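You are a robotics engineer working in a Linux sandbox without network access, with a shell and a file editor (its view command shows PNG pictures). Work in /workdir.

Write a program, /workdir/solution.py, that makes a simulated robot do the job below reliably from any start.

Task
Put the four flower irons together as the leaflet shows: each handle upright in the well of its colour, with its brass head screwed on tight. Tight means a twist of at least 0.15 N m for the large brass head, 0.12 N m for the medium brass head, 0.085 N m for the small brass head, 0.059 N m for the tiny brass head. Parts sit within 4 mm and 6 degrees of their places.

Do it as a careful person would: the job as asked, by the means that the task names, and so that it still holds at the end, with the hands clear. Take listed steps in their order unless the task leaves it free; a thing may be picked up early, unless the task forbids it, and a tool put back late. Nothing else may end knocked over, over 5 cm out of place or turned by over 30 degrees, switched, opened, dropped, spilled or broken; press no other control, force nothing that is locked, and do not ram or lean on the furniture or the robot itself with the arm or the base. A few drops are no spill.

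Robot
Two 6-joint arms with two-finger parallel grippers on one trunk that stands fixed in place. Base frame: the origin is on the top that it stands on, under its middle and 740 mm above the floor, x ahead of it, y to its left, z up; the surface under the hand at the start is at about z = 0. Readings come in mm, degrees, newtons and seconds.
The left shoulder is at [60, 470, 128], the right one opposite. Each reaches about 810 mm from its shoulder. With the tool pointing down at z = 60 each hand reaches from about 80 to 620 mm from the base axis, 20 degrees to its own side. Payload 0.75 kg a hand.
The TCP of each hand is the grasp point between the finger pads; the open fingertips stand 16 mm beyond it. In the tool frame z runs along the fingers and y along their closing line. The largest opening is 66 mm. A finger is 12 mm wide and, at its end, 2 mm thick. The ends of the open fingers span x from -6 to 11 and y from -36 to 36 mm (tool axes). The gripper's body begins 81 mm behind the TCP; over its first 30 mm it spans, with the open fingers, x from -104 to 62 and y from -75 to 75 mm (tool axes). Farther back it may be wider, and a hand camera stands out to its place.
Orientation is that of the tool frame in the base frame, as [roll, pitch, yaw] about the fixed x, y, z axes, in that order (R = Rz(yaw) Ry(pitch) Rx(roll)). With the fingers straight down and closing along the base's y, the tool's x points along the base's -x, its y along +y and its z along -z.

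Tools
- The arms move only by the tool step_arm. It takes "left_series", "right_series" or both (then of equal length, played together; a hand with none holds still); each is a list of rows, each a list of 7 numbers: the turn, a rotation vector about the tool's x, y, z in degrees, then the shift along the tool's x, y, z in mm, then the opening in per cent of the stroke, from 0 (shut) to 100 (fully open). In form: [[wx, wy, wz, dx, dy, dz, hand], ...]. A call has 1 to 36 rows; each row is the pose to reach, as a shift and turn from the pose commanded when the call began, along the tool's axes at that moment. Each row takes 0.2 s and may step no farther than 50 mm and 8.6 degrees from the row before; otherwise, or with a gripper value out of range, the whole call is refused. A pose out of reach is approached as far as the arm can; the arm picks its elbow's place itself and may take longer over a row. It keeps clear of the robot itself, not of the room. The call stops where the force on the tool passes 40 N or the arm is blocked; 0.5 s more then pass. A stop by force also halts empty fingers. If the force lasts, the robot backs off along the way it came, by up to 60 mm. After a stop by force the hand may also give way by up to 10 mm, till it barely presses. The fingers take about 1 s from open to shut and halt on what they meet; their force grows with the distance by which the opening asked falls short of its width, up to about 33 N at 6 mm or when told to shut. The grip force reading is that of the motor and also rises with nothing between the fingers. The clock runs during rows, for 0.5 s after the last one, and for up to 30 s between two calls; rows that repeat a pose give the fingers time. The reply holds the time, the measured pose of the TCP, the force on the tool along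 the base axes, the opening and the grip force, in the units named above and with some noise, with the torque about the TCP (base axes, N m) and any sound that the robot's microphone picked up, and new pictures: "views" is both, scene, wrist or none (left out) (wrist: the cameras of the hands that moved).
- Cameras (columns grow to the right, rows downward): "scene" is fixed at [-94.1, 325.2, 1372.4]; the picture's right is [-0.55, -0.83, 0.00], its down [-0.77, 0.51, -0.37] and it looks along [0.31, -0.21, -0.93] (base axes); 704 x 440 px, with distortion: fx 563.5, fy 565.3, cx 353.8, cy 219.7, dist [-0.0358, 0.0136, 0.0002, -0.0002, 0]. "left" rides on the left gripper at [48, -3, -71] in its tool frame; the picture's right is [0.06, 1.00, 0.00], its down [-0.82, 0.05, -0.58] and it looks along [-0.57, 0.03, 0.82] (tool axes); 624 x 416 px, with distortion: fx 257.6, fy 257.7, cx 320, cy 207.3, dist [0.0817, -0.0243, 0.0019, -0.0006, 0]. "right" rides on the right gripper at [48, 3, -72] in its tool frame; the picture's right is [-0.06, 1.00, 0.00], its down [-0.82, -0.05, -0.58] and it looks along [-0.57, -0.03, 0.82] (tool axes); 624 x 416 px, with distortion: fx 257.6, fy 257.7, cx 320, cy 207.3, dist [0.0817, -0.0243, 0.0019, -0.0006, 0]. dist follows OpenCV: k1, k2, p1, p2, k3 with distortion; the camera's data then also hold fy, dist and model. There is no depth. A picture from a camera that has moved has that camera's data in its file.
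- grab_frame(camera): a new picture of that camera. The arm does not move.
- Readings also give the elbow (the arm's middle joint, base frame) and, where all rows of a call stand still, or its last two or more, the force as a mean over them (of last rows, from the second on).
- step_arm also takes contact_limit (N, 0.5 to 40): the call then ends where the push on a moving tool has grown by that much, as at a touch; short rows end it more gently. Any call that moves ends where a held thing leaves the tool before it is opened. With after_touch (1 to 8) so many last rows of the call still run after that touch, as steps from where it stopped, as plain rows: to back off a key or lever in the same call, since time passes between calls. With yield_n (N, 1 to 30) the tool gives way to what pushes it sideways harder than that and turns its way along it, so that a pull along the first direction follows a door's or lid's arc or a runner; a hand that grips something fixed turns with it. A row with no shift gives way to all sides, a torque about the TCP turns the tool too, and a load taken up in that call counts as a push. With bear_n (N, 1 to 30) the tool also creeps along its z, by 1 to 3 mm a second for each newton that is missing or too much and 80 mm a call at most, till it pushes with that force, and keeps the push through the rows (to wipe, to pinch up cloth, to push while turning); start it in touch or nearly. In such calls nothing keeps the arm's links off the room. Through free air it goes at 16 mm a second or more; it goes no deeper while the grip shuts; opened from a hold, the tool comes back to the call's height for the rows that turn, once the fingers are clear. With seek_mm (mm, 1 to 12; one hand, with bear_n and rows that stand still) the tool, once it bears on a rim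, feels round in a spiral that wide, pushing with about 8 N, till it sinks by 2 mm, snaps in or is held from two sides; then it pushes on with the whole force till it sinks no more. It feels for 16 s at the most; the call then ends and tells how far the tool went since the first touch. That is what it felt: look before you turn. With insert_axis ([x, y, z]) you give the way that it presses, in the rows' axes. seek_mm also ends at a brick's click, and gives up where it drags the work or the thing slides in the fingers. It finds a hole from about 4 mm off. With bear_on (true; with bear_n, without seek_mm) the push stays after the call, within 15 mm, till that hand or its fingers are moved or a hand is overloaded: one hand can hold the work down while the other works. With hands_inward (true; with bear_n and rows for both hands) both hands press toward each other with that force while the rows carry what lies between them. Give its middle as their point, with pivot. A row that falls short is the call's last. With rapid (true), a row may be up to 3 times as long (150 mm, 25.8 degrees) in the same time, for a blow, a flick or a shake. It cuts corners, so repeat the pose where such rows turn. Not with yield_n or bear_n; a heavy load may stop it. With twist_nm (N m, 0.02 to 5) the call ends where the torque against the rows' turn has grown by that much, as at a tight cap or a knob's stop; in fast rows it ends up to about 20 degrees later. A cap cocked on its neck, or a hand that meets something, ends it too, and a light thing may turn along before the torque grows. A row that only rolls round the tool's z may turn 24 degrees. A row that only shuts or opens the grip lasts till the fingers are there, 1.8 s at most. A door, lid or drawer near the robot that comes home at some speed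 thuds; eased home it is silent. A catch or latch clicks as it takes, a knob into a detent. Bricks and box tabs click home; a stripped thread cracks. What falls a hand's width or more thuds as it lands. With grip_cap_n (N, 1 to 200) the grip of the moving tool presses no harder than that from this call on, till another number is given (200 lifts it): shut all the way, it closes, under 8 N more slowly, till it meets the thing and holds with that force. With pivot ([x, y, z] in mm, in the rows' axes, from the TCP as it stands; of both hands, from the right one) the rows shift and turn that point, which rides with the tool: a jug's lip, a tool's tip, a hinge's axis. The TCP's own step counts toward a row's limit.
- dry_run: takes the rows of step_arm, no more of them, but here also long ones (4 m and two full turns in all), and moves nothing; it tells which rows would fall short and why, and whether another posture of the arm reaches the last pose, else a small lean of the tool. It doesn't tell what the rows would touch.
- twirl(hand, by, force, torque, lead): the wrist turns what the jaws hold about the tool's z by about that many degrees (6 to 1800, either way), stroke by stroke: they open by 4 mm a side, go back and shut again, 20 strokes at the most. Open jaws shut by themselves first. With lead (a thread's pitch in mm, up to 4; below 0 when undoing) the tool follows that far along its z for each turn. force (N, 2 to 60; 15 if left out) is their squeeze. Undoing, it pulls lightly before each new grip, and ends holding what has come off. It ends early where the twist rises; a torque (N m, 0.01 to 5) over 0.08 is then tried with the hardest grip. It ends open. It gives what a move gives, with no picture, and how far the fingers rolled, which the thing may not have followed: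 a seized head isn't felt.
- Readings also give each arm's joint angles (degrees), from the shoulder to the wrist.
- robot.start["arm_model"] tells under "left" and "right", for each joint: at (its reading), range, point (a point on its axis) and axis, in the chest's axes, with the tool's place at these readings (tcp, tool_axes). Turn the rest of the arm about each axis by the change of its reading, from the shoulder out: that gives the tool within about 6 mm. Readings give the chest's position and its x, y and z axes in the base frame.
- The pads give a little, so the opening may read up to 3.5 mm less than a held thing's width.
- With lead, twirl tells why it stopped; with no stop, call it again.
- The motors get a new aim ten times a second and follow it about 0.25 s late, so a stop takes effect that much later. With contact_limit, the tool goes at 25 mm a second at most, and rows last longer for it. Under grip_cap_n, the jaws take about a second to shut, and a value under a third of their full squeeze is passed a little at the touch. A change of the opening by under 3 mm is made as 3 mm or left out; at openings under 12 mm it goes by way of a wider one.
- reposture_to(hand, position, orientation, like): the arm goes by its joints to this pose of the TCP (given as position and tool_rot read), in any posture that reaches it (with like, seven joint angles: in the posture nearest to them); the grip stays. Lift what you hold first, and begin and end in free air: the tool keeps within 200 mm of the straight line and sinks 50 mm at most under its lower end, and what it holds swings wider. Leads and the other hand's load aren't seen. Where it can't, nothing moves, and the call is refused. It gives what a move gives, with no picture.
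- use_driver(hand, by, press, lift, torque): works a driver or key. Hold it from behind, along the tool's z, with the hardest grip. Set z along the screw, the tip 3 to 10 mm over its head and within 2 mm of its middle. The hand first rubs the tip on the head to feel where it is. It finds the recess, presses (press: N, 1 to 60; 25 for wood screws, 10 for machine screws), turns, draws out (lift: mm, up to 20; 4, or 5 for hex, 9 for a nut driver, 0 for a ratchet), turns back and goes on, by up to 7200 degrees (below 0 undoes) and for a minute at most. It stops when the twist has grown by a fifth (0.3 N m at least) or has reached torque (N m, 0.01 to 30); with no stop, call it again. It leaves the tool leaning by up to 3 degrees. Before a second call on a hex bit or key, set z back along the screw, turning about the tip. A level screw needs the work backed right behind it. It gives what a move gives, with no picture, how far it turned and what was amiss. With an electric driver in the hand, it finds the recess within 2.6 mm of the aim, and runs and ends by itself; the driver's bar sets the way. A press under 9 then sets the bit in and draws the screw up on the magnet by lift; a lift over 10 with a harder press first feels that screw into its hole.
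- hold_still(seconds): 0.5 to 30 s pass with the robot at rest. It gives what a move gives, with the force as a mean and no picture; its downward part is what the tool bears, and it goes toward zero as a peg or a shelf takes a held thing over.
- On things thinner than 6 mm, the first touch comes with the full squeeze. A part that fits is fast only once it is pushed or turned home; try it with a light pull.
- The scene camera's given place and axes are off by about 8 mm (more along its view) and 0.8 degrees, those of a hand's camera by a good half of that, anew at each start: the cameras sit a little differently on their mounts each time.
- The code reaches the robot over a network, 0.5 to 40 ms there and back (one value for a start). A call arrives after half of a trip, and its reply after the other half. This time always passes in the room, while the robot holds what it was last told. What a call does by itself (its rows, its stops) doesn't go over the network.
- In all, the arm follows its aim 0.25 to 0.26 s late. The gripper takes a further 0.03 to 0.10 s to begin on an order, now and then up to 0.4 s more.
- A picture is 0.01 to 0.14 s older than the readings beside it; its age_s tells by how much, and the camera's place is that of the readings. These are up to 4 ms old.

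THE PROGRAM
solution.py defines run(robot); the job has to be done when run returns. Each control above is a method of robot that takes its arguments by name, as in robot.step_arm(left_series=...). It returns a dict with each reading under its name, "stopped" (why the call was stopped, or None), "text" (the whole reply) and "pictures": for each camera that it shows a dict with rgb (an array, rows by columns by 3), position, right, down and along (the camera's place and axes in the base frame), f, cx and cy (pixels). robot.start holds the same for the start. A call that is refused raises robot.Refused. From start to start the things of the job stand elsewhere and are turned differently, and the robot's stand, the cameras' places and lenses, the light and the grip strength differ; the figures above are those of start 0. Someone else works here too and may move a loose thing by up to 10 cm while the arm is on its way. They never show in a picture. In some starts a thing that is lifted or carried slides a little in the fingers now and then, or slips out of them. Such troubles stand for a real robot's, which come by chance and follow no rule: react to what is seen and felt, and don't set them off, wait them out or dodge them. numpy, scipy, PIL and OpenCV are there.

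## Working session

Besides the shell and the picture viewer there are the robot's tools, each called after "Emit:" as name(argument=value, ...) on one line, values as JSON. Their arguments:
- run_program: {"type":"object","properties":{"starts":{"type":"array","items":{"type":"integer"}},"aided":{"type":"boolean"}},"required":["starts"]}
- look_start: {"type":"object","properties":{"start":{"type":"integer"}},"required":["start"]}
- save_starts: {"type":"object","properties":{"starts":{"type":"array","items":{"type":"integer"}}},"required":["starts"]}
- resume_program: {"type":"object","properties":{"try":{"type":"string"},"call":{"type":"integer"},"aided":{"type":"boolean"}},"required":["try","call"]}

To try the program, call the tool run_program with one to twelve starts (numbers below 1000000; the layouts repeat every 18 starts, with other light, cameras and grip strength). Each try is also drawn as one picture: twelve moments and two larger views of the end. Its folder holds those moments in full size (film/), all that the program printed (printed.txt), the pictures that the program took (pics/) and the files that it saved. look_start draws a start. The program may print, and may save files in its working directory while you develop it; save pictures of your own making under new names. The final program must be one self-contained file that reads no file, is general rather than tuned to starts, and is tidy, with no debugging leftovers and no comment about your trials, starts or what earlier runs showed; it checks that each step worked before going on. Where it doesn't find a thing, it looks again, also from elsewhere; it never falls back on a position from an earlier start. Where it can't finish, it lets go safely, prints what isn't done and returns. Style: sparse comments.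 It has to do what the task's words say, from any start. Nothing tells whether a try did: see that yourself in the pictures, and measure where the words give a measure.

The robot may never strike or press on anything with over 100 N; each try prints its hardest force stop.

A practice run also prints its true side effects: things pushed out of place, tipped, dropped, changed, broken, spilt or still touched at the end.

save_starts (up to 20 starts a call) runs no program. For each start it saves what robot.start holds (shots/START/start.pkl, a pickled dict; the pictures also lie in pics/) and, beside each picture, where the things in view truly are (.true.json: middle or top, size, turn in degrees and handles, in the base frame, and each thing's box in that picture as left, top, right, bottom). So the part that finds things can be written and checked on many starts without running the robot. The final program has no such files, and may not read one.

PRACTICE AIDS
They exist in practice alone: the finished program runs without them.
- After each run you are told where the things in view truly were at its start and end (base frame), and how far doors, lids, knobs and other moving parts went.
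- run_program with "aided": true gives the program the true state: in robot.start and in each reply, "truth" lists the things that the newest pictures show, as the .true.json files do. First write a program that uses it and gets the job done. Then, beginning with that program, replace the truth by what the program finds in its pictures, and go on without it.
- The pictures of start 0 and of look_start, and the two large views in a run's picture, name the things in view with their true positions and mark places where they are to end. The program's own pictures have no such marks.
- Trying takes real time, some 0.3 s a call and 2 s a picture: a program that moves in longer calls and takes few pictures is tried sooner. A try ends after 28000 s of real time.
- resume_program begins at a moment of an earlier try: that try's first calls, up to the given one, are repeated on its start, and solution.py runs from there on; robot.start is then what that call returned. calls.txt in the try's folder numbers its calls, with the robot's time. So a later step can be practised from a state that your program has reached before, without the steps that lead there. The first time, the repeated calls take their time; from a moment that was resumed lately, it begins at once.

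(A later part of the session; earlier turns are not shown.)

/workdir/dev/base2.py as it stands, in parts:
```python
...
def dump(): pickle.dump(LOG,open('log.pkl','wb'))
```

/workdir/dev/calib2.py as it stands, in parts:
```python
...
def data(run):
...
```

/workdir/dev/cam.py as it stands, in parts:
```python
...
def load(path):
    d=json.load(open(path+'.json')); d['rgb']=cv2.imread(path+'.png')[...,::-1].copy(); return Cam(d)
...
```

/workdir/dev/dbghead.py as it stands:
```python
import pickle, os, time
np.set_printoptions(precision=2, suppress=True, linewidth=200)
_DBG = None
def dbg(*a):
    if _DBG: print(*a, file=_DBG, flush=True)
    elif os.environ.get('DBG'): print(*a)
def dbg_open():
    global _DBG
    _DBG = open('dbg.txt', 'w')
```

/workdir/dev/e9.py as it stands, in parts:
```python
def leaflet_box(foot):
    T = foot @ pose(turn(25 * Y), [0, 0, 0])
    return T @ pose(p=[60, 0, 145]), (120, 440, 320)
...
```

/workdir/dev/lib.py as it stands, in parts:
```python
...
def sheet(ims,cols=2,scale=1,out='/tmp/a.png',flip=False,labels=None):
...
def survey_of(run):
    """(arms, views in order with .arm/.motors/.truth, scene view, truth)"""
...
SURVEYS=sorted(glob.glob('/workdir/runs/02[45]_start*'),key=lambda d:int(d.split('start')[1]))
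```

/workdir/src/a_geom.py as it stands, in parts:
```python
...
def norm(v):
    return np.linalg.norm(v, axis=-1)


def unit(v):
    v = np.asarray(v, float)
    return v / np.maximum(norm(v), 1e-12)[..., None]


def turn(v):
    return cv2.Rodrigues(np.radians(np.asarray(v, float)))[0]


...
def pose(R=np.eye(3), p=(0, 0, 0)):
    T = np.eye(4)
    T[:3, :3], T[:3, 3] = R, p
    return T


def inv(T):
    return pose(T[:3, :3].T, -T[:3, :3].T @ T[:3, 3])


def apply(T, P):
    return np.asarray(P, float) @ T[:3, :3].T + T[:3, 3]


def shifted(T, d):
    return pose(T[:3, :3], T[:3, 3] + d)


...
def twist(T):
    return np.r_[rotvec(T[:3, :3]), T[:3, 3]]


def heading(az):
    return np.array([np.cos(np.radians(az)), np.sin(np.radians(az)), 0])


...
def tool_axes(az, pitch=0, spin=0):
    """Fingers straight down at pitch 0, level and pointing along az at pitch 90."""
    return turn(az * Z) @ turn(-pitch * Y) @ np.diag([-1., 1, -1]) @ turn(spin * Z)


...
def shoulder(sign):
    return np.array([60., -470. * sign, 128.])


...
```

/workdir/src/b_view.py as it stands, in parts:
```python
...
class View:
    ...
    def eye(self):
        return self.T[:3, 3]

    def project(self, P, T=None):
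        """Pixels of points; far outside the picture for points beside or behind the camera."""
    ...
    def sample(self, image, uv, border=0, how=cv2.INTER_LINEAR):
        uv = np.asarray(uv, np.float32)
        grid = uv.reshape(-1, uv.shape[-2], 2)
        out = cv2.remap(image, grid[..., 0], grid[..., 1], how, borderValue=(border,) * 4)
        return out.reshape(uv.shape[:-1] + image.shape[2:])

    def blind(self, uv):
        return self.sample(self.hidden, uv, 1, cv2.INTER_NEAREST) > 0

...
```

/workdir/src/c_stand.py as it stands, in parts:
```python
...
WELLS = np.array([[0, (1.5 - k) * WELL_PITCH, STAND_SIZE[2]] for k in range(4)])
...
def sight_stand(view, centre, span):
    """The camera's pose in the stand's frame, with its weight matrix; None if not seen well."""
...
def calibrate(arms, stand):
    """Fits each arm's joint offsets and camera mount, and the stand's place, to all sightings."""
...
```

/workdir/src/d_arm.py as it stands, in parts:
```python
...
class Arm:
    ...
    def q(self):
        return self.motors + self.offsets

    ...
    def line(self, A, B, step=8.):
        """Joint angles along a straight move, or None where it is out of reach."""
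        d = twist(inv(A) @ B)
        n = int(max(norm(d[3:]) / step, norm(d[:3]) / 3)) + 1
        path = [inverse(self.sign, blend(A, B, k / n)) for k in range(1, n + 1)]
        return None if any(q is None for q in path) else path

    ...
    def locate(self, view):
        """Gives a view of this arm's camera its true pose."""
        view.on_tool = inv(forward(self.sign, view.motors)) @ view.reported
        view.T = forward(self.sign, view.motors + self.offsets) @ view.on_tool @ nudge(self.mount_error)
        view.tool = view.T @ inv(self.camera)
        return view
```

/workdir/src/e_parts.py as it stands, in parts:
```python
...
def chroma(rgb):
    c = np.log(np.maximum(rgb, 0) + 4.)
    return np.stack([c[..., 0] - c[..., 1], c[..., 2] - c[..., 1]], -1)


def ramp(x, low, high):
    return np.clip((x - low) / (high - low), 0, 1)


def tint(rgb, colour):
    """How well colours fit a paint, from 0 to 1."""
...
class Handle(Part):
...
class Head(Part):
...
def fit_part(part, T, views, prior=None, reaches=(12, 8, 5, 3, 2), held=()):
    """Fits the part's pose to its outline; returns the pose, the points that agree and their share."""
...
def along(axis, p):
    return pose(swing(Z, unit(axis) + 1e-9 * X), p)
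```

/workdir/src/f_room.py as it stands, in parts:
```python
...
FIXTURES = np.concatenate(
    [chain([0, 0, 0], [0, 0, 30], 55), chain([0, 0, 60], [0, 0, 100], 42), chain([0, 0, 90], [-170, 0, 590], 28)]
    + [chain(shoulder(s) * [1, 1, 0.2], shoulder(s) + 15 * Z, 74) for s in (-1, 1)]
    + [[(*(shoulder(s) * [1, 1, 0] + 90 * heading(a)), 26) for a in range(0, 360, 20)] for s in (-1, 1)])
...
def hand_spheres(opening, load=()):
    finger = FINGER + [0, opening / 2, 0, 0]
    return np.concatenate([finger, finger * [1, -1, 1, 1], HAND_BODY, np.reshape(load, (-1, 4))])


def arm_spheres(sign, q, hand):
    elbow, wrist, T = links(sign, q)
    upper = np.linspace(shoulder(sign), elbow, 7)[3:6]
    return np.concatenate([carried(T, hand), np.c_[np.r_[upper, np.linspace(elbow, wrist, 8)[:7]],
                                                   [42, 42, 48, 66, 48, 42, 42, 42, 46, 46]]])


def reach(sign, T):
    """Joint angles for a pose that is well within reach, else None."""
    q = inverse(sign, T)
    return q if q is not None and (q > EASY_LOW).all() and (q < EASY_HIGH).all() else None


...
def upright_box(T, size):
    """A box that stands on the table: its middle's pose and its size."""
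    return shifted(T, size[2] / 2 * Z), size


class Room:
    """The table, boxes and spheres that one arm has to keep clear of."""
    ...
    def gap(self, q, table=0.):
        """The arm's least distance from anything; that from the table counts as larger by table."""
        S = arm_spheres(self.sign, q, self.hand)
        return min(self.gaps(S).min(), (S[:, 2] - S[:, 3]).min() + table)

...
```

View /tmp/a.png

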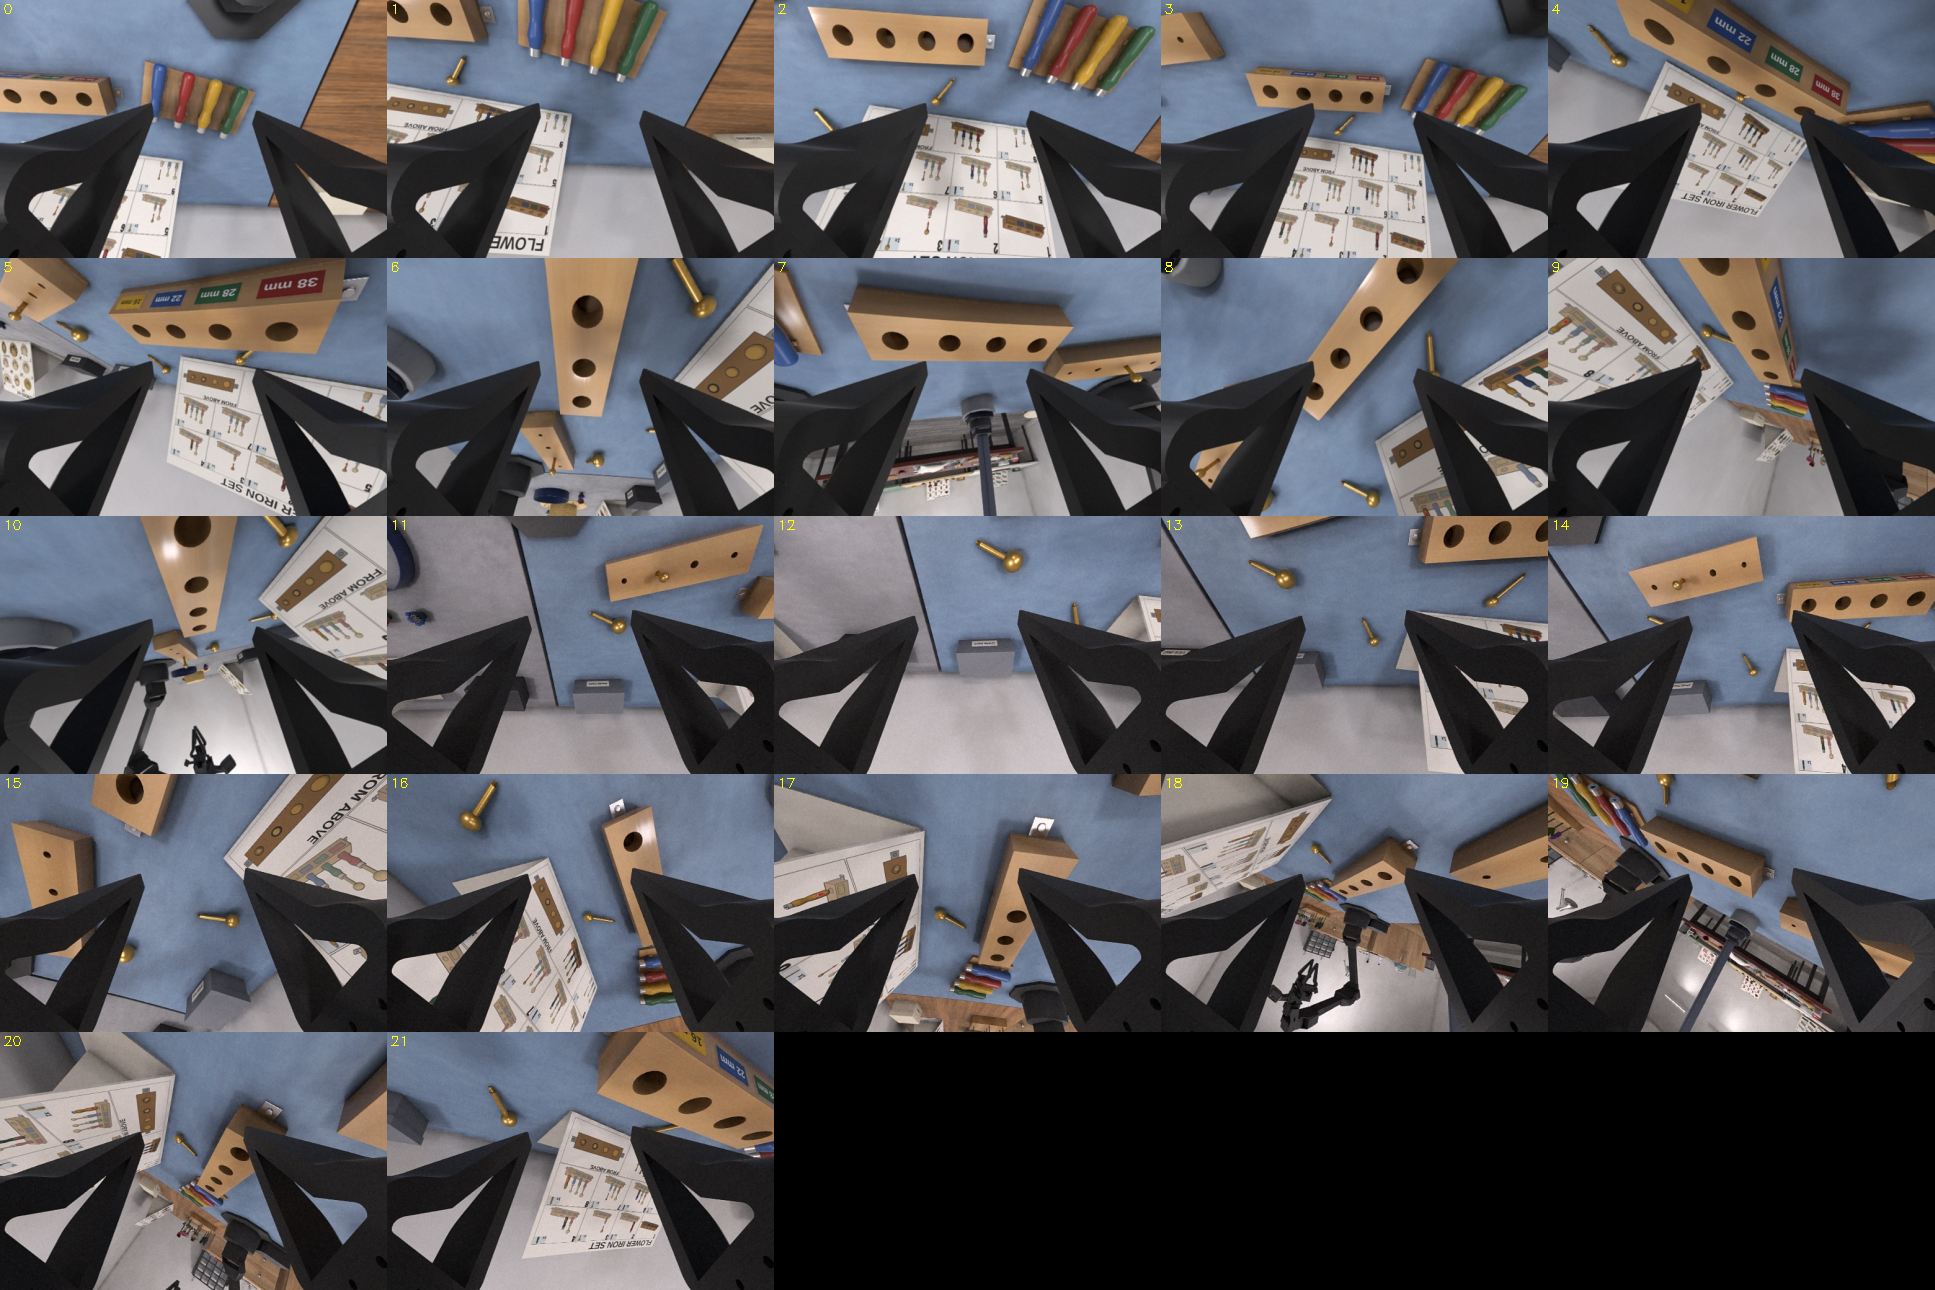

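```bash
cd /workdir && cat > /tmp/v.py <<'EOF'
exec(open('/workdir/dev/lib.py').read())
exec(open('dev/e9.py').read().split('def run')[0])
arms,V,sc,truth=survey_of(SURVEYS[0]); a=arms[1]; v=V[12]
v.hidden=cv2.dilate(v.hidden,np.ones((9,9),np.uint8)); v.hidden[:8]=1; v.hidden[:,:20]=1; v.hidden[:,-20:]=1; v.hidden[260:]=1
gx,gy=np.meshgrid(np.arange(0,570,20),np.arange(-620,30,20),indexing='ij'); P=np.stack([gx,gy,0*gx+15],-1).astype(float)
use=(np.hypot(gx-60,gy+470)>125)&(np.hypot(gx,gy)>70)&~((gx<60)&(gy<-470))
room=Room(1,hand_spheres(66),[upright_box(pose(p=[400,0,0]),(2000,2000,90)),(leaflet_box(pose(p=[395,30,0]))[0],(120,700,320))],FIXTURES)
C=[];M=[]
for x in range(120,451,60):
 for y in range(-480,-50,80):
  for z in (270,):
   for az in (0,-90,90,180):
    for pitch in(-20,-10,0,10):
        T=pose(tool_axes(az,pitch),[x,y,z]); q=reach(1,T)
        if q is None or q[4]>119 or room.gap(q)<30: continue
        v.T=T@a.mount; seen=~v.blind(v.project(P)); d=norm(P-v.eye)
        C.append((x,y,z,az,pitch)); M.append((seen*ramp(-d,-560,-400))[use])
M=np.array(M); print(len(C))
best=None; rng=np.random.default_rng(0)
for n in (5,6):
  best=(0,)
  for t in range(30):
    ch=list(rng.integers(len(C),size=n))
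    for it in range(4*n):
        k=it%n; rest=M[[c for j,c in enumerate(ch) if j!=k]].sum(0); s=(1-np.exp(-1.2*(rest+M))).mean(1); ch[k]=s.argmax()
    if s.max()>best[0]: best=(s.max(),list(ch))
  cov=(M[best[1]]>0).sum(0); print(n,best[0],[C[c] for c in best[1]],np.bincount(cov))
  g=np.full(gx.shape,-1); g[use]=cov
  for r in g[::-2]: print(''.join(' ' if c<0 else str(c) for c in r[::-1]))
EOF
python3 /tmp/v.py
```

```text
0Traceback (most recent call last):
  File "/tmp/v.py", line 23, in <module>
    ch=list(rng.integers(len(C),size=n))
            ~~~~~~~~~~~~^^^^^^^^^^^^^^^
  File "numpy/random/_generator.pyx", line 677, in numpy.random._generator.Generator.integers
  File "numpy/random/_bounded_integers.pyx", line 1334, in numpy.random._bounded_integers._rand_int64
ValueError: high <= 0
```

```bash
cd /workdir && python3 - <<'EOF'
s=open('src/f_room.py').read()
s=s.replace("np.linspace(shoulder(sign), elbow, 7)[3:6]","np.linspace(shoulder(sign), elbow, 7)[4:6]").replace("[42, 42, 48, 66, 48, 42, 42, 42, 46, 46]","[45, 48, 66, 48, 42, 42, 46, 54, 54]")
open('src/f_room.py','w').write(s)
EOF
python3 /tmp/v.py
```

```text
500
5 0.849048836139052 [(300, -80, 270, -90, -10), (240, -160, 270, 90, -10), (300, -480, 270, 90, -20), (300, -320, 270, -90, 0), (420, -320, 270, 180, -20)] [  5 195 502 129]
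022223333322221122222222322111111
122223333222222222222222222222222
122222333222222222222221122222222
122222332222222222332221112222333
222222221112333322333311123333333
222221122223333322333322222222221
222222222223333322333332222222221
222222222233333322333333222222221
222222222222223211222222222222221
222222222222223211222211112222221
222222221111222211111        2221
21111112111111111111          221
1111111221111111111            10
    112221111111111              
     222221111011111             
6 0.8976541807875985 [(420, -320, 270, 180, -20), (300, -80, 270, -90, -10), (300, -160, 270, 90, -10), (360, -480, 270, 90, -20), (300, -320, 270, -90, 0), (120, -320, 270, 180, -20)] [  2  61 497 265   6]
022222333322222122222222222111111
122222333222222222222222122222222
122222233222222222333331122222222
233222232222222222333332222222333
233333321112333322333311123333333
222222222223333322333322222222221
222222222223333322333332222222221
233333333344443322333333222222221
333333333333334322322222233333332
333322233333333322222222233333332
222222232222333322222        3331
22222233221222222222          331
2221112221112222222            21
    122221122222222              
     222222111122222             
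```

```bash
cd /workdir && cat > /tmp/v.py <<'EOF'
exec(open('/workdir/dev/lib.py').read())
ims=[]
for r,ks in ((0,(2,13)),(1,(2,13)),(5,(1,14)),(8,(3,13)),(13,(2,14)),(17,(2,13))):
    arms,V,sc,truth=survey_of(SURVEYS[r])
    for k in ks:
        v=V[k]; m=np.zeros_like(v.smooth)
        for c,col in (('red',(255,0,0)),('green',(0,255,0)),('blue',(0,90,255)),('brass',(255,128,0)),('yellow',(0,127,0))): m+=tint(v.smooth,c)[...,None]*col
        ims+=[v.rgb[:260],np.clip(m,0,255)[:260]]
sheet(ims,4,.78)
EOF
python3 /tmp/v.py
```

```text
(no output)
```

View /tmp/a.png

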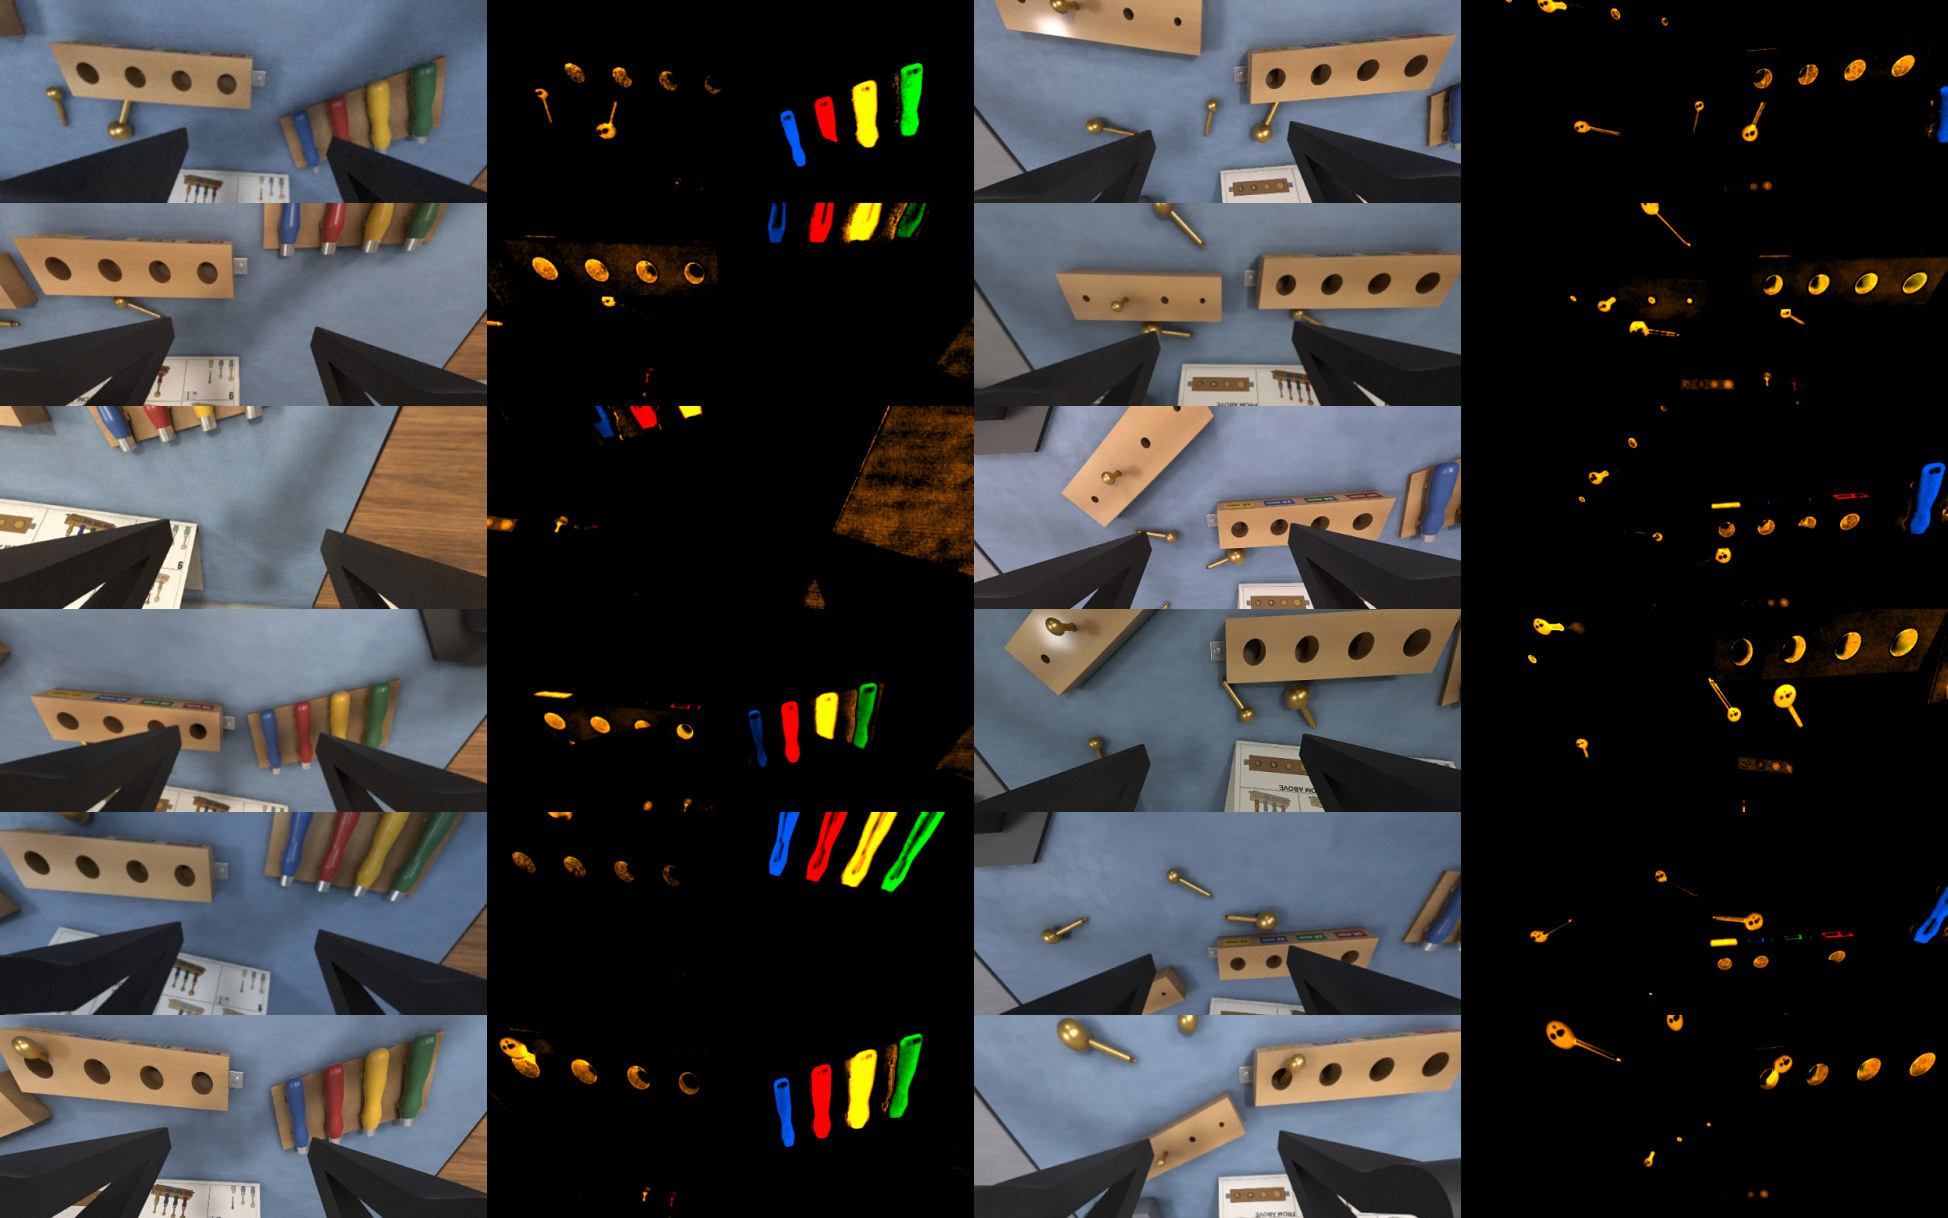

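```bash
cd /workdir && cat > dev/mkdata.py <<'EOF'
exec(open('/workdir/dev/lib.py').read())
import sys
HEADS = {'large': Head('large', 38, 8, .15), 'medium': Head('medium', 28, 6, .12), 'small': Head('small', 22, 5, .085), 'tiny': Head('tiny', 16, 4, .059)}
for r,run in enumerate(SURVEYS):
    if r%2!=int(sys.argv[1]): continue
    arms,V,sc,truth=survey_of(run); stand=None
    order=[2,3,4,5,6,7,8,9,10]+([14,15,16,17,18,19,20,21,13] if r!=6 else [18,19,20,17,16,14,13])
    for k in order+[0,1]:
        v=V[k]; v.arm.locate(v)
        s=sight_stand(v,*(([290,30],150) if stand is None else (stand[:2,3],30 if len(v.arm.sightings)<2 else 14)))
        if s:
            if stand is not None:
                d=twist(inv(v.T)@stand@s[0])
                if norm(d[:3])>(12 if len(v.arm.sightings)<2 else 3) or norm(d[3:])>(50 if len(v.arm.sightings)<2 else 15): print(r,k,'gate',d); continue
            v.arm.sightings.append((v.motors,v.on_tool,*s)); stand=calibrate(arms,v.T@inv(s[0]) if stand is None else stand)
    for v in V: v.arm.locate(v)
    parts={}; line=''
    for c in('red','green','blue','yellow'):
        t=truth[c+' iron handle']; a=heading(t['yaw']+90); h=Handle(c); T0=along(a,np.array(t['centre'])-66*a+[4,0,0])
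        U=[v for v in V if not v.blind(v.project(apply(T0,[[0,0,60.]])))[0] and norm(v.eye-T0[:3,3])<520]
        T,n,sh=fit_part(h,T0,U,reaches=(8,5,3,2)); parts[c]=T; line+=' %s %s'%(c[0],np.round(apply(T,[0,0,66])-t['centre']).astype(int))
    for c,h in HEADS.items():
        t=truth[c+' brass head']; best=None
        for dy in(0,90,180,270):
            ax=heading(t['yaw']+dy)*np.sin(np.radians(t['tilt']))-Z*np.cos(np.radians(t['tilt'])); T0=along(ax,np.array(t['centre'])-29*ax+[4,0,0])
            U=[v for v in V if not v.blind(v.project(T0[None,:3,3]))[0] and norm(v.eye-T0[:3,3])<520]
            if not U: continue
            T,n,sh=fit_part(h,T0,U,reaches=(8,5,3,2),prior=lambda M:np.r_[(M[:3,2]-ax)/.05])
            if best is None or n>best[0]: best=(n,T,T0,dy)
        if best: parts[c]=best[1]; parts[c+'0']=shifted(best[2],[-4,0,0]); line+=' %s %d %s'%(c[0],best[3],np.round(best[1][:3,3]-best[2][:3,3]+[4,0,0]).astype(int))
    print(r,[len(a.sightings) for a in arms],stand[:2,3].round(),line,flush=True)
    for a in arms: a.robot=None
    pickle.dump(dict(stand=stand,cal=[(a.offsets,a.mount_error,a.sightings) for a in arms],parts=parts,truth=truth),open(run+'/data.pkl','wb'))
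EOF
cat >> dev/lib.py <<'EOF'
def dataset(run):
    arms,V,sc,truth=survey_of(run); D=pickle.load(open(run+'/data.pkl','rb'))
    for a,c in zip(arms,D['cal']): a.offsets,a.mount_error,a.sightings=c
    for v in V: v.arm.locate(v)
    return arms,V,D
EOF
export OMP_NUM_THREADS=1 OPENBLAS_NUM_THREADS=1; time (python3 dev/mkdata.py 0 & python3 dev/mkdata.py 1; wait)
```

```text
1 [9, 9] [331.  22.]  r [-1  2 -1] g [-1  2  0] b [-1  3  0] y [-2  2  0] l 0 [-2  3  2] m 0 [-1  2  0] s 0 [-2  3  0] t 0 [-1  3  2]
0 [11, 8] [340.  19.]  r [ 6  1 -1] g [ 5  1 -2] b [ 6  0 -1] y [ 6  1 -1] l 0 [ 7 -1  0] m 0 [ 7 -1 -2] s 0 [ 7 -1  0] t 0 [7 0 1]
3 [9, 9] [286. -30.]  r [3 1 0] g [ 3  0 -1] b [2 1 0] y [3 1 0] l 0 [ 3 -1  1] m 0 [12  2 -8] s 0 [ 3  0 -1] t 0 [6 1 0]
2 [8, 9] [289. -30.]  r [ 6 -1  1] g [ 5 -2  1] b [ 6 -1  1] y [ 6 -2  1] l 0 [8 0 0] m 0 [ 9  0 -1] s 0 [ 6  0 -1] t 0 [8 0 0]
5 [9, 9] [285. -29.]  r [ 0  1 -1] g [-1  1 -1] b [1 2 0] y [-1  1 -1] l 0 [3 3 1] m 0 [4 2 1] s 0 [3 2 0] t 0 [4 2 0]
4 [9, 9] [328.  20.]  r [-6  0  1] g [-5  0  1] b [-6  0  0] y [-6  1  1] l 0 [-1 -1 -2] m 0 [-3  0  0] s 0 [ 0  0 -2] t 0 [-3  0  0]
7 [8, 8] [241. -31.]  r [ 8 -1  1] g [ 8 -2 -1] b [ 9 -1  1] y [ 9 -2  1] l 0 [ 9 -1  0] m 0 [ 9 -2  0] s 0 [ 9 -1 -1] t 0 [8 0 1]
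6 [11, 7] [273.  70.]  r [-11  -1  -1] g [-11  -1  -1] b [-12   0   0] y [-12   0  -1] l 0 [-9 -1  0] m 0 [-7  0 -2] s 270 [-12  -5  -1] t 0 [-3  1  5]
9 [10, 9] [284.  69.]  r [ 2 -2  0] g [ 3 -1  0] b [ 2 -1  0] y [ 2 -1  0] l 270 [ 3 -1  1] m 0 [-1 -1  0] s 0 [-3 -1 -4] t 0 [-6  0 -1]
8 [9, 9] [283. -30.]  r [0 0 0] g [1 0 0] b [1 0 0] y [1 0 0] l 0 [-1  0  0] m 0 [-1 -1 -1] s 0 [-2 -2  1] t 0 [-2  0  0]
11 [10, 9] [336.  22.]  r [2 1 1] g [ 0  2 -1] b [2 2 0] y [1 2 0] l 0 [5 1 0] m 0 [4 5 0] s 0 [4 2 2] t 0 [4 2 0]
10 [10, 9] [337.  21.]  r [2 1 0] g [1 0 0] b [3 1 0] y [1 0 0] l 0 [13  0 -9] m 0 [5 3 1] s 0 [6 2 0] t 0 [4 2 1]
13 [8, 9] [334. -32.]  r [ 3 -2  0] g [ 5 -1  0] b [ 2 -2  0] y [ 4 -1 -1] l 0 [ 1 -2  0] m 0 [-1 -2 -3] s 0 [ 0 -2 -2] t 0 [-1 -2  0]
12 [9, 9] [335.  22.]  r [3 3 0] g [ 3  4 -1] b [3 3 0] y [ 2  3 -1] l 0 [1 3 1] m 0 [ 3  1 -1] s 0 [ 3  2 -1] t 0 [ 2  2 -1]
15 [9, 7] [229.  72.]  r [-7  2  0] g [-7  3  0] b [-6  2  1] y [-7  3  1] l 0 [0 6 1] m 0 [-3  4  0] s 270 [ 5 10  0] t 0 [0 3 0]
14 [9, 9] [282. -31.]  r [ 3  1 -1] g [ 4  1 -4] b [ 4 -1 -1] y [ 4  0 -2] l 0 [-2 -2  0] m 0 [-3 -2 -1] s 0 [-3 -5 -6] t 0 [-2  1 -6]
17 [9, 8] [330.  21.]  r [-5  1  1] g [-6  2 -1] b [-5  1  0] y [-5  1  0] l 0 [0 0 0] m 0 [-2 -1 -1] s 180 [-1  7 -1] t 0 [-1  1  0]
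16 [10, 9] [283. -31.]  r [-2 -1 -1] g [-1 -1 -2] b [-1 -1  0] y [-2 -1 -1] l 0 [ 0 -1  0] m 0 [-1 -1 -1] s 0 [-1 -2 -1] t 0 [ 0 -2  0]
real	1m23.797s
user	2m41.537s
sys	0m0.483s
```

```bash
cd /workdir && cat >> dev/lib.py <<'EOF'
HEADS = {'large': Head('large', 38, 8, .15), 'medium': Head('medium', 28, 6, .12), 'small': Head('small', 22, 5, .085), 'tiny': Head('tiny', 16, 4, .059)}
EOF
cat > /tmp/v.py <<'EOF'
exec(open('/workdir/dev/lib.py').read())
S={}
def add(k,v,P,gain):
    uv=v.project(P); ok=~v.blind(uv); 
    if ok.any(): S.setdefault(k,[]).append(v.sample(v.smooth,uv)[ok]*gain)
top=np.array([[x,y,50] for x in(-26,26) for y in np.linspace(-120,120,25)])
rng=np.random.default_rng(0)
for r,run in enumerate(SURVEYS):
    arms,V,D=dataset(run); st=D['stand']; out=[]
    for a in arms:
        W=[]
        for v in V:
            if v.arm is a:
                uv=v.project(apply(st,top)); ok=~v.blind(uv)
                if ok.sum()>15: W.append(np.median(v.sample(v.smooth,uv)[ok],0))
        W=np.array(W); c=chroma(W); med=np.median(c,0); out+=[med,c.std(0),np.median(W,0).round()]
        gain=np.exp(np.array([.28-med[0],0,-.38-med[1]]))
        for v in V:
            if v.arm is not a: continue
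            add('wood',v,apply(st,top),gain); add('well',v,apply(st,WELLS[:3]+[3,2,0]),gain)
            if v.eye[2]<300: continue
            add('mat',v,np.array([[x,y,0] for x in(100,130,160) for y in(60,100,140)]),gain)
            t=D['truth']['leaflet']; T=pose(turn((t['yaw']+90)*Z),[*t['centre'][:2],0]); add('paper',v,apply(T,[[-96+z*.5,y,z] for z in(20,50,80) for y in range(-180,181,60)]),gain)
            for n,h in HEADS.items():
                if n in D['parts'] and r in(0,1,4,8,12,13,16,17):
                    T=D['parts'][n]; add('ball',v,T[:3,3]+unit(rng.normal(size=(12,3)))*h.ball*.75,gain)
                    if n!='tiny': add('stem',v,apply(T,np.c_[rng.uniform(-2,2,(10,2)),np.linspace(h.ball+4,h.length-9,10)]),gain)
            for n in('red','green','blue','yellow'): add(n,v,apply(D['parts'][n],np.c_[rng.uniform(-7,7,(10,2)),np.linspace(8,110,10)]),gain)
    print(r,*out)
pickle.dump(S,open('/tmp/S.pkl','wb'))
im=np.full((900,900,3),255,np.uint8)
col=dict(wood=(200,120,60),well=(0,0,0),mat=(120,160,220),paper=(150,150,150),ball=(255,0,255),stem=(0,190,190),red=(255,0,0),green=(0,160,0),blue=(0,0,255),yellow=(220,200,0))
for t in np.arange(-2,2,.25):
    cv2.line(im,(int((t+1.2)*300),0),(int((t+1.2)*300),900),(225,)*3); cv2.line(im,(0,int((1.2-t)*300)),(900,int((1.2-t)*300)),(225,)*3); cv2.putText(im,str(t),(int((t+1.2)*300),890),0,.35,(0,0,0)); cv2.putText(im,str(t),(0,int((1.2-t)*300)),0,.35,(0,0,0))
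for k,c in col.items():
    C=chroma(np.concatenate(S[k])); C=C[rng.permutation(len(C))[:1500]]
    for u,v in C: cv2.circle(im,(int((u+1.2)*300),int((1.2-v)*300)),1,c,-1)
sheet([im],1)
EOF
python3 /tmp/v.py
```

```text
0 [ 0.19 -0.29] [0.01 0.03] [180. 149. 112.] [ 0.27 -0.37] [0.02 0.03] [182. 138.  95.]
1 [ 0.29 -0.41] [0.01 0.02] [199. 149.  95.] [ 0.26 -0.4 ] [0.01 0.03] [174. 133.  87.]
2 [ 0.25 -0.39] [0.02 0.04] [174. 139.  90.] [ 0.23 -0.43] [0.01 0.02] [156. 122.  77.]
3 [ 0.27 -0.41] [0.02 0.04] [186. 141.  91.] [ 0.3  -0.45] [0.01 0.04] [149. 111.  71.]
4 [ 0.19 -0.3 ] [0.01 0.04] [186. 154. 115.] [ 0.21 -0.35] [0.01 0.02] [177. 143.  98.]
5 [ 0.25 -0.41] [0.01 0.04] [209. 162. 106.] [ 0.28 -0.35] [0.01 0.03] [200. 150. 103.]
6 [ 0.23 -0.31] [0.02 0.04] [183. 148. 109.] [ 0.24 -0.3 ] [0.02 0.04] [174. 135.  98.]
7 [ 0.23 -0.34] [0.02 0.03] [179. 142. 100.] [ 0.22 -0.35] [0.01 0.02] [163. 131.  91.]
8 [ 0.28 -0.4 ] [0.01 0.03] [194. 148.  98.] [ 0.22 -0.4 ] [0.01 0.02] [158. 126.  83.]
9 [ 0.19 -0.35] [0.01 0.03] [161. 133.  93.] [ 0.17 -0.37] [0.01 0.03] [159. 133.  89.]
10 [ 0.19 -0.27] [0.02 0.02] [155. 129.  97.] [ 0.19 -0.3 ] [0.02 0.02] [162. 135.  98.]
11 [ 0.31 -0.48] [0.02 0.04] [190. 140.  85.] [ 0.29 -0.45] [0.02 0.03] [203. 151.  94.]
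12 [ 0.21 -0.34] [0.01 0.04] [184. 149. 105.] [ 0.26 -0.39] [0.01 0.02] [206. 160. 107.]
13 [ 0.17 -0.26] [0.03 0.05] [150. 126.  96.] [ 0.22 -0.33] [0.01 0.03] [158. 125.  89.]
14 [ 0.29 -0.38] [0.03 0.04] [132.  96.  63.] [ 0.3  -0.39] [0.02 0.03] [160. 119.  79.]
15 [ 0.28 -0.45] [0.01 0.02] [174. 132.  83.] [ 0.22 -0.38] [0.01 0.03] [198. 159. 107.]
16 [ 0.19 -0.29] [0.02 0.04] [181. 150. 114.] [ 0.16 -0.27] [0.01 0.02] [155. 132. 100.]
17 [ 0.24 -0.34] [0.02 0.02] [189. 147. 103.] [ 0.23 -0.33] [0.01 0.03] [206. 163. 114.]
```

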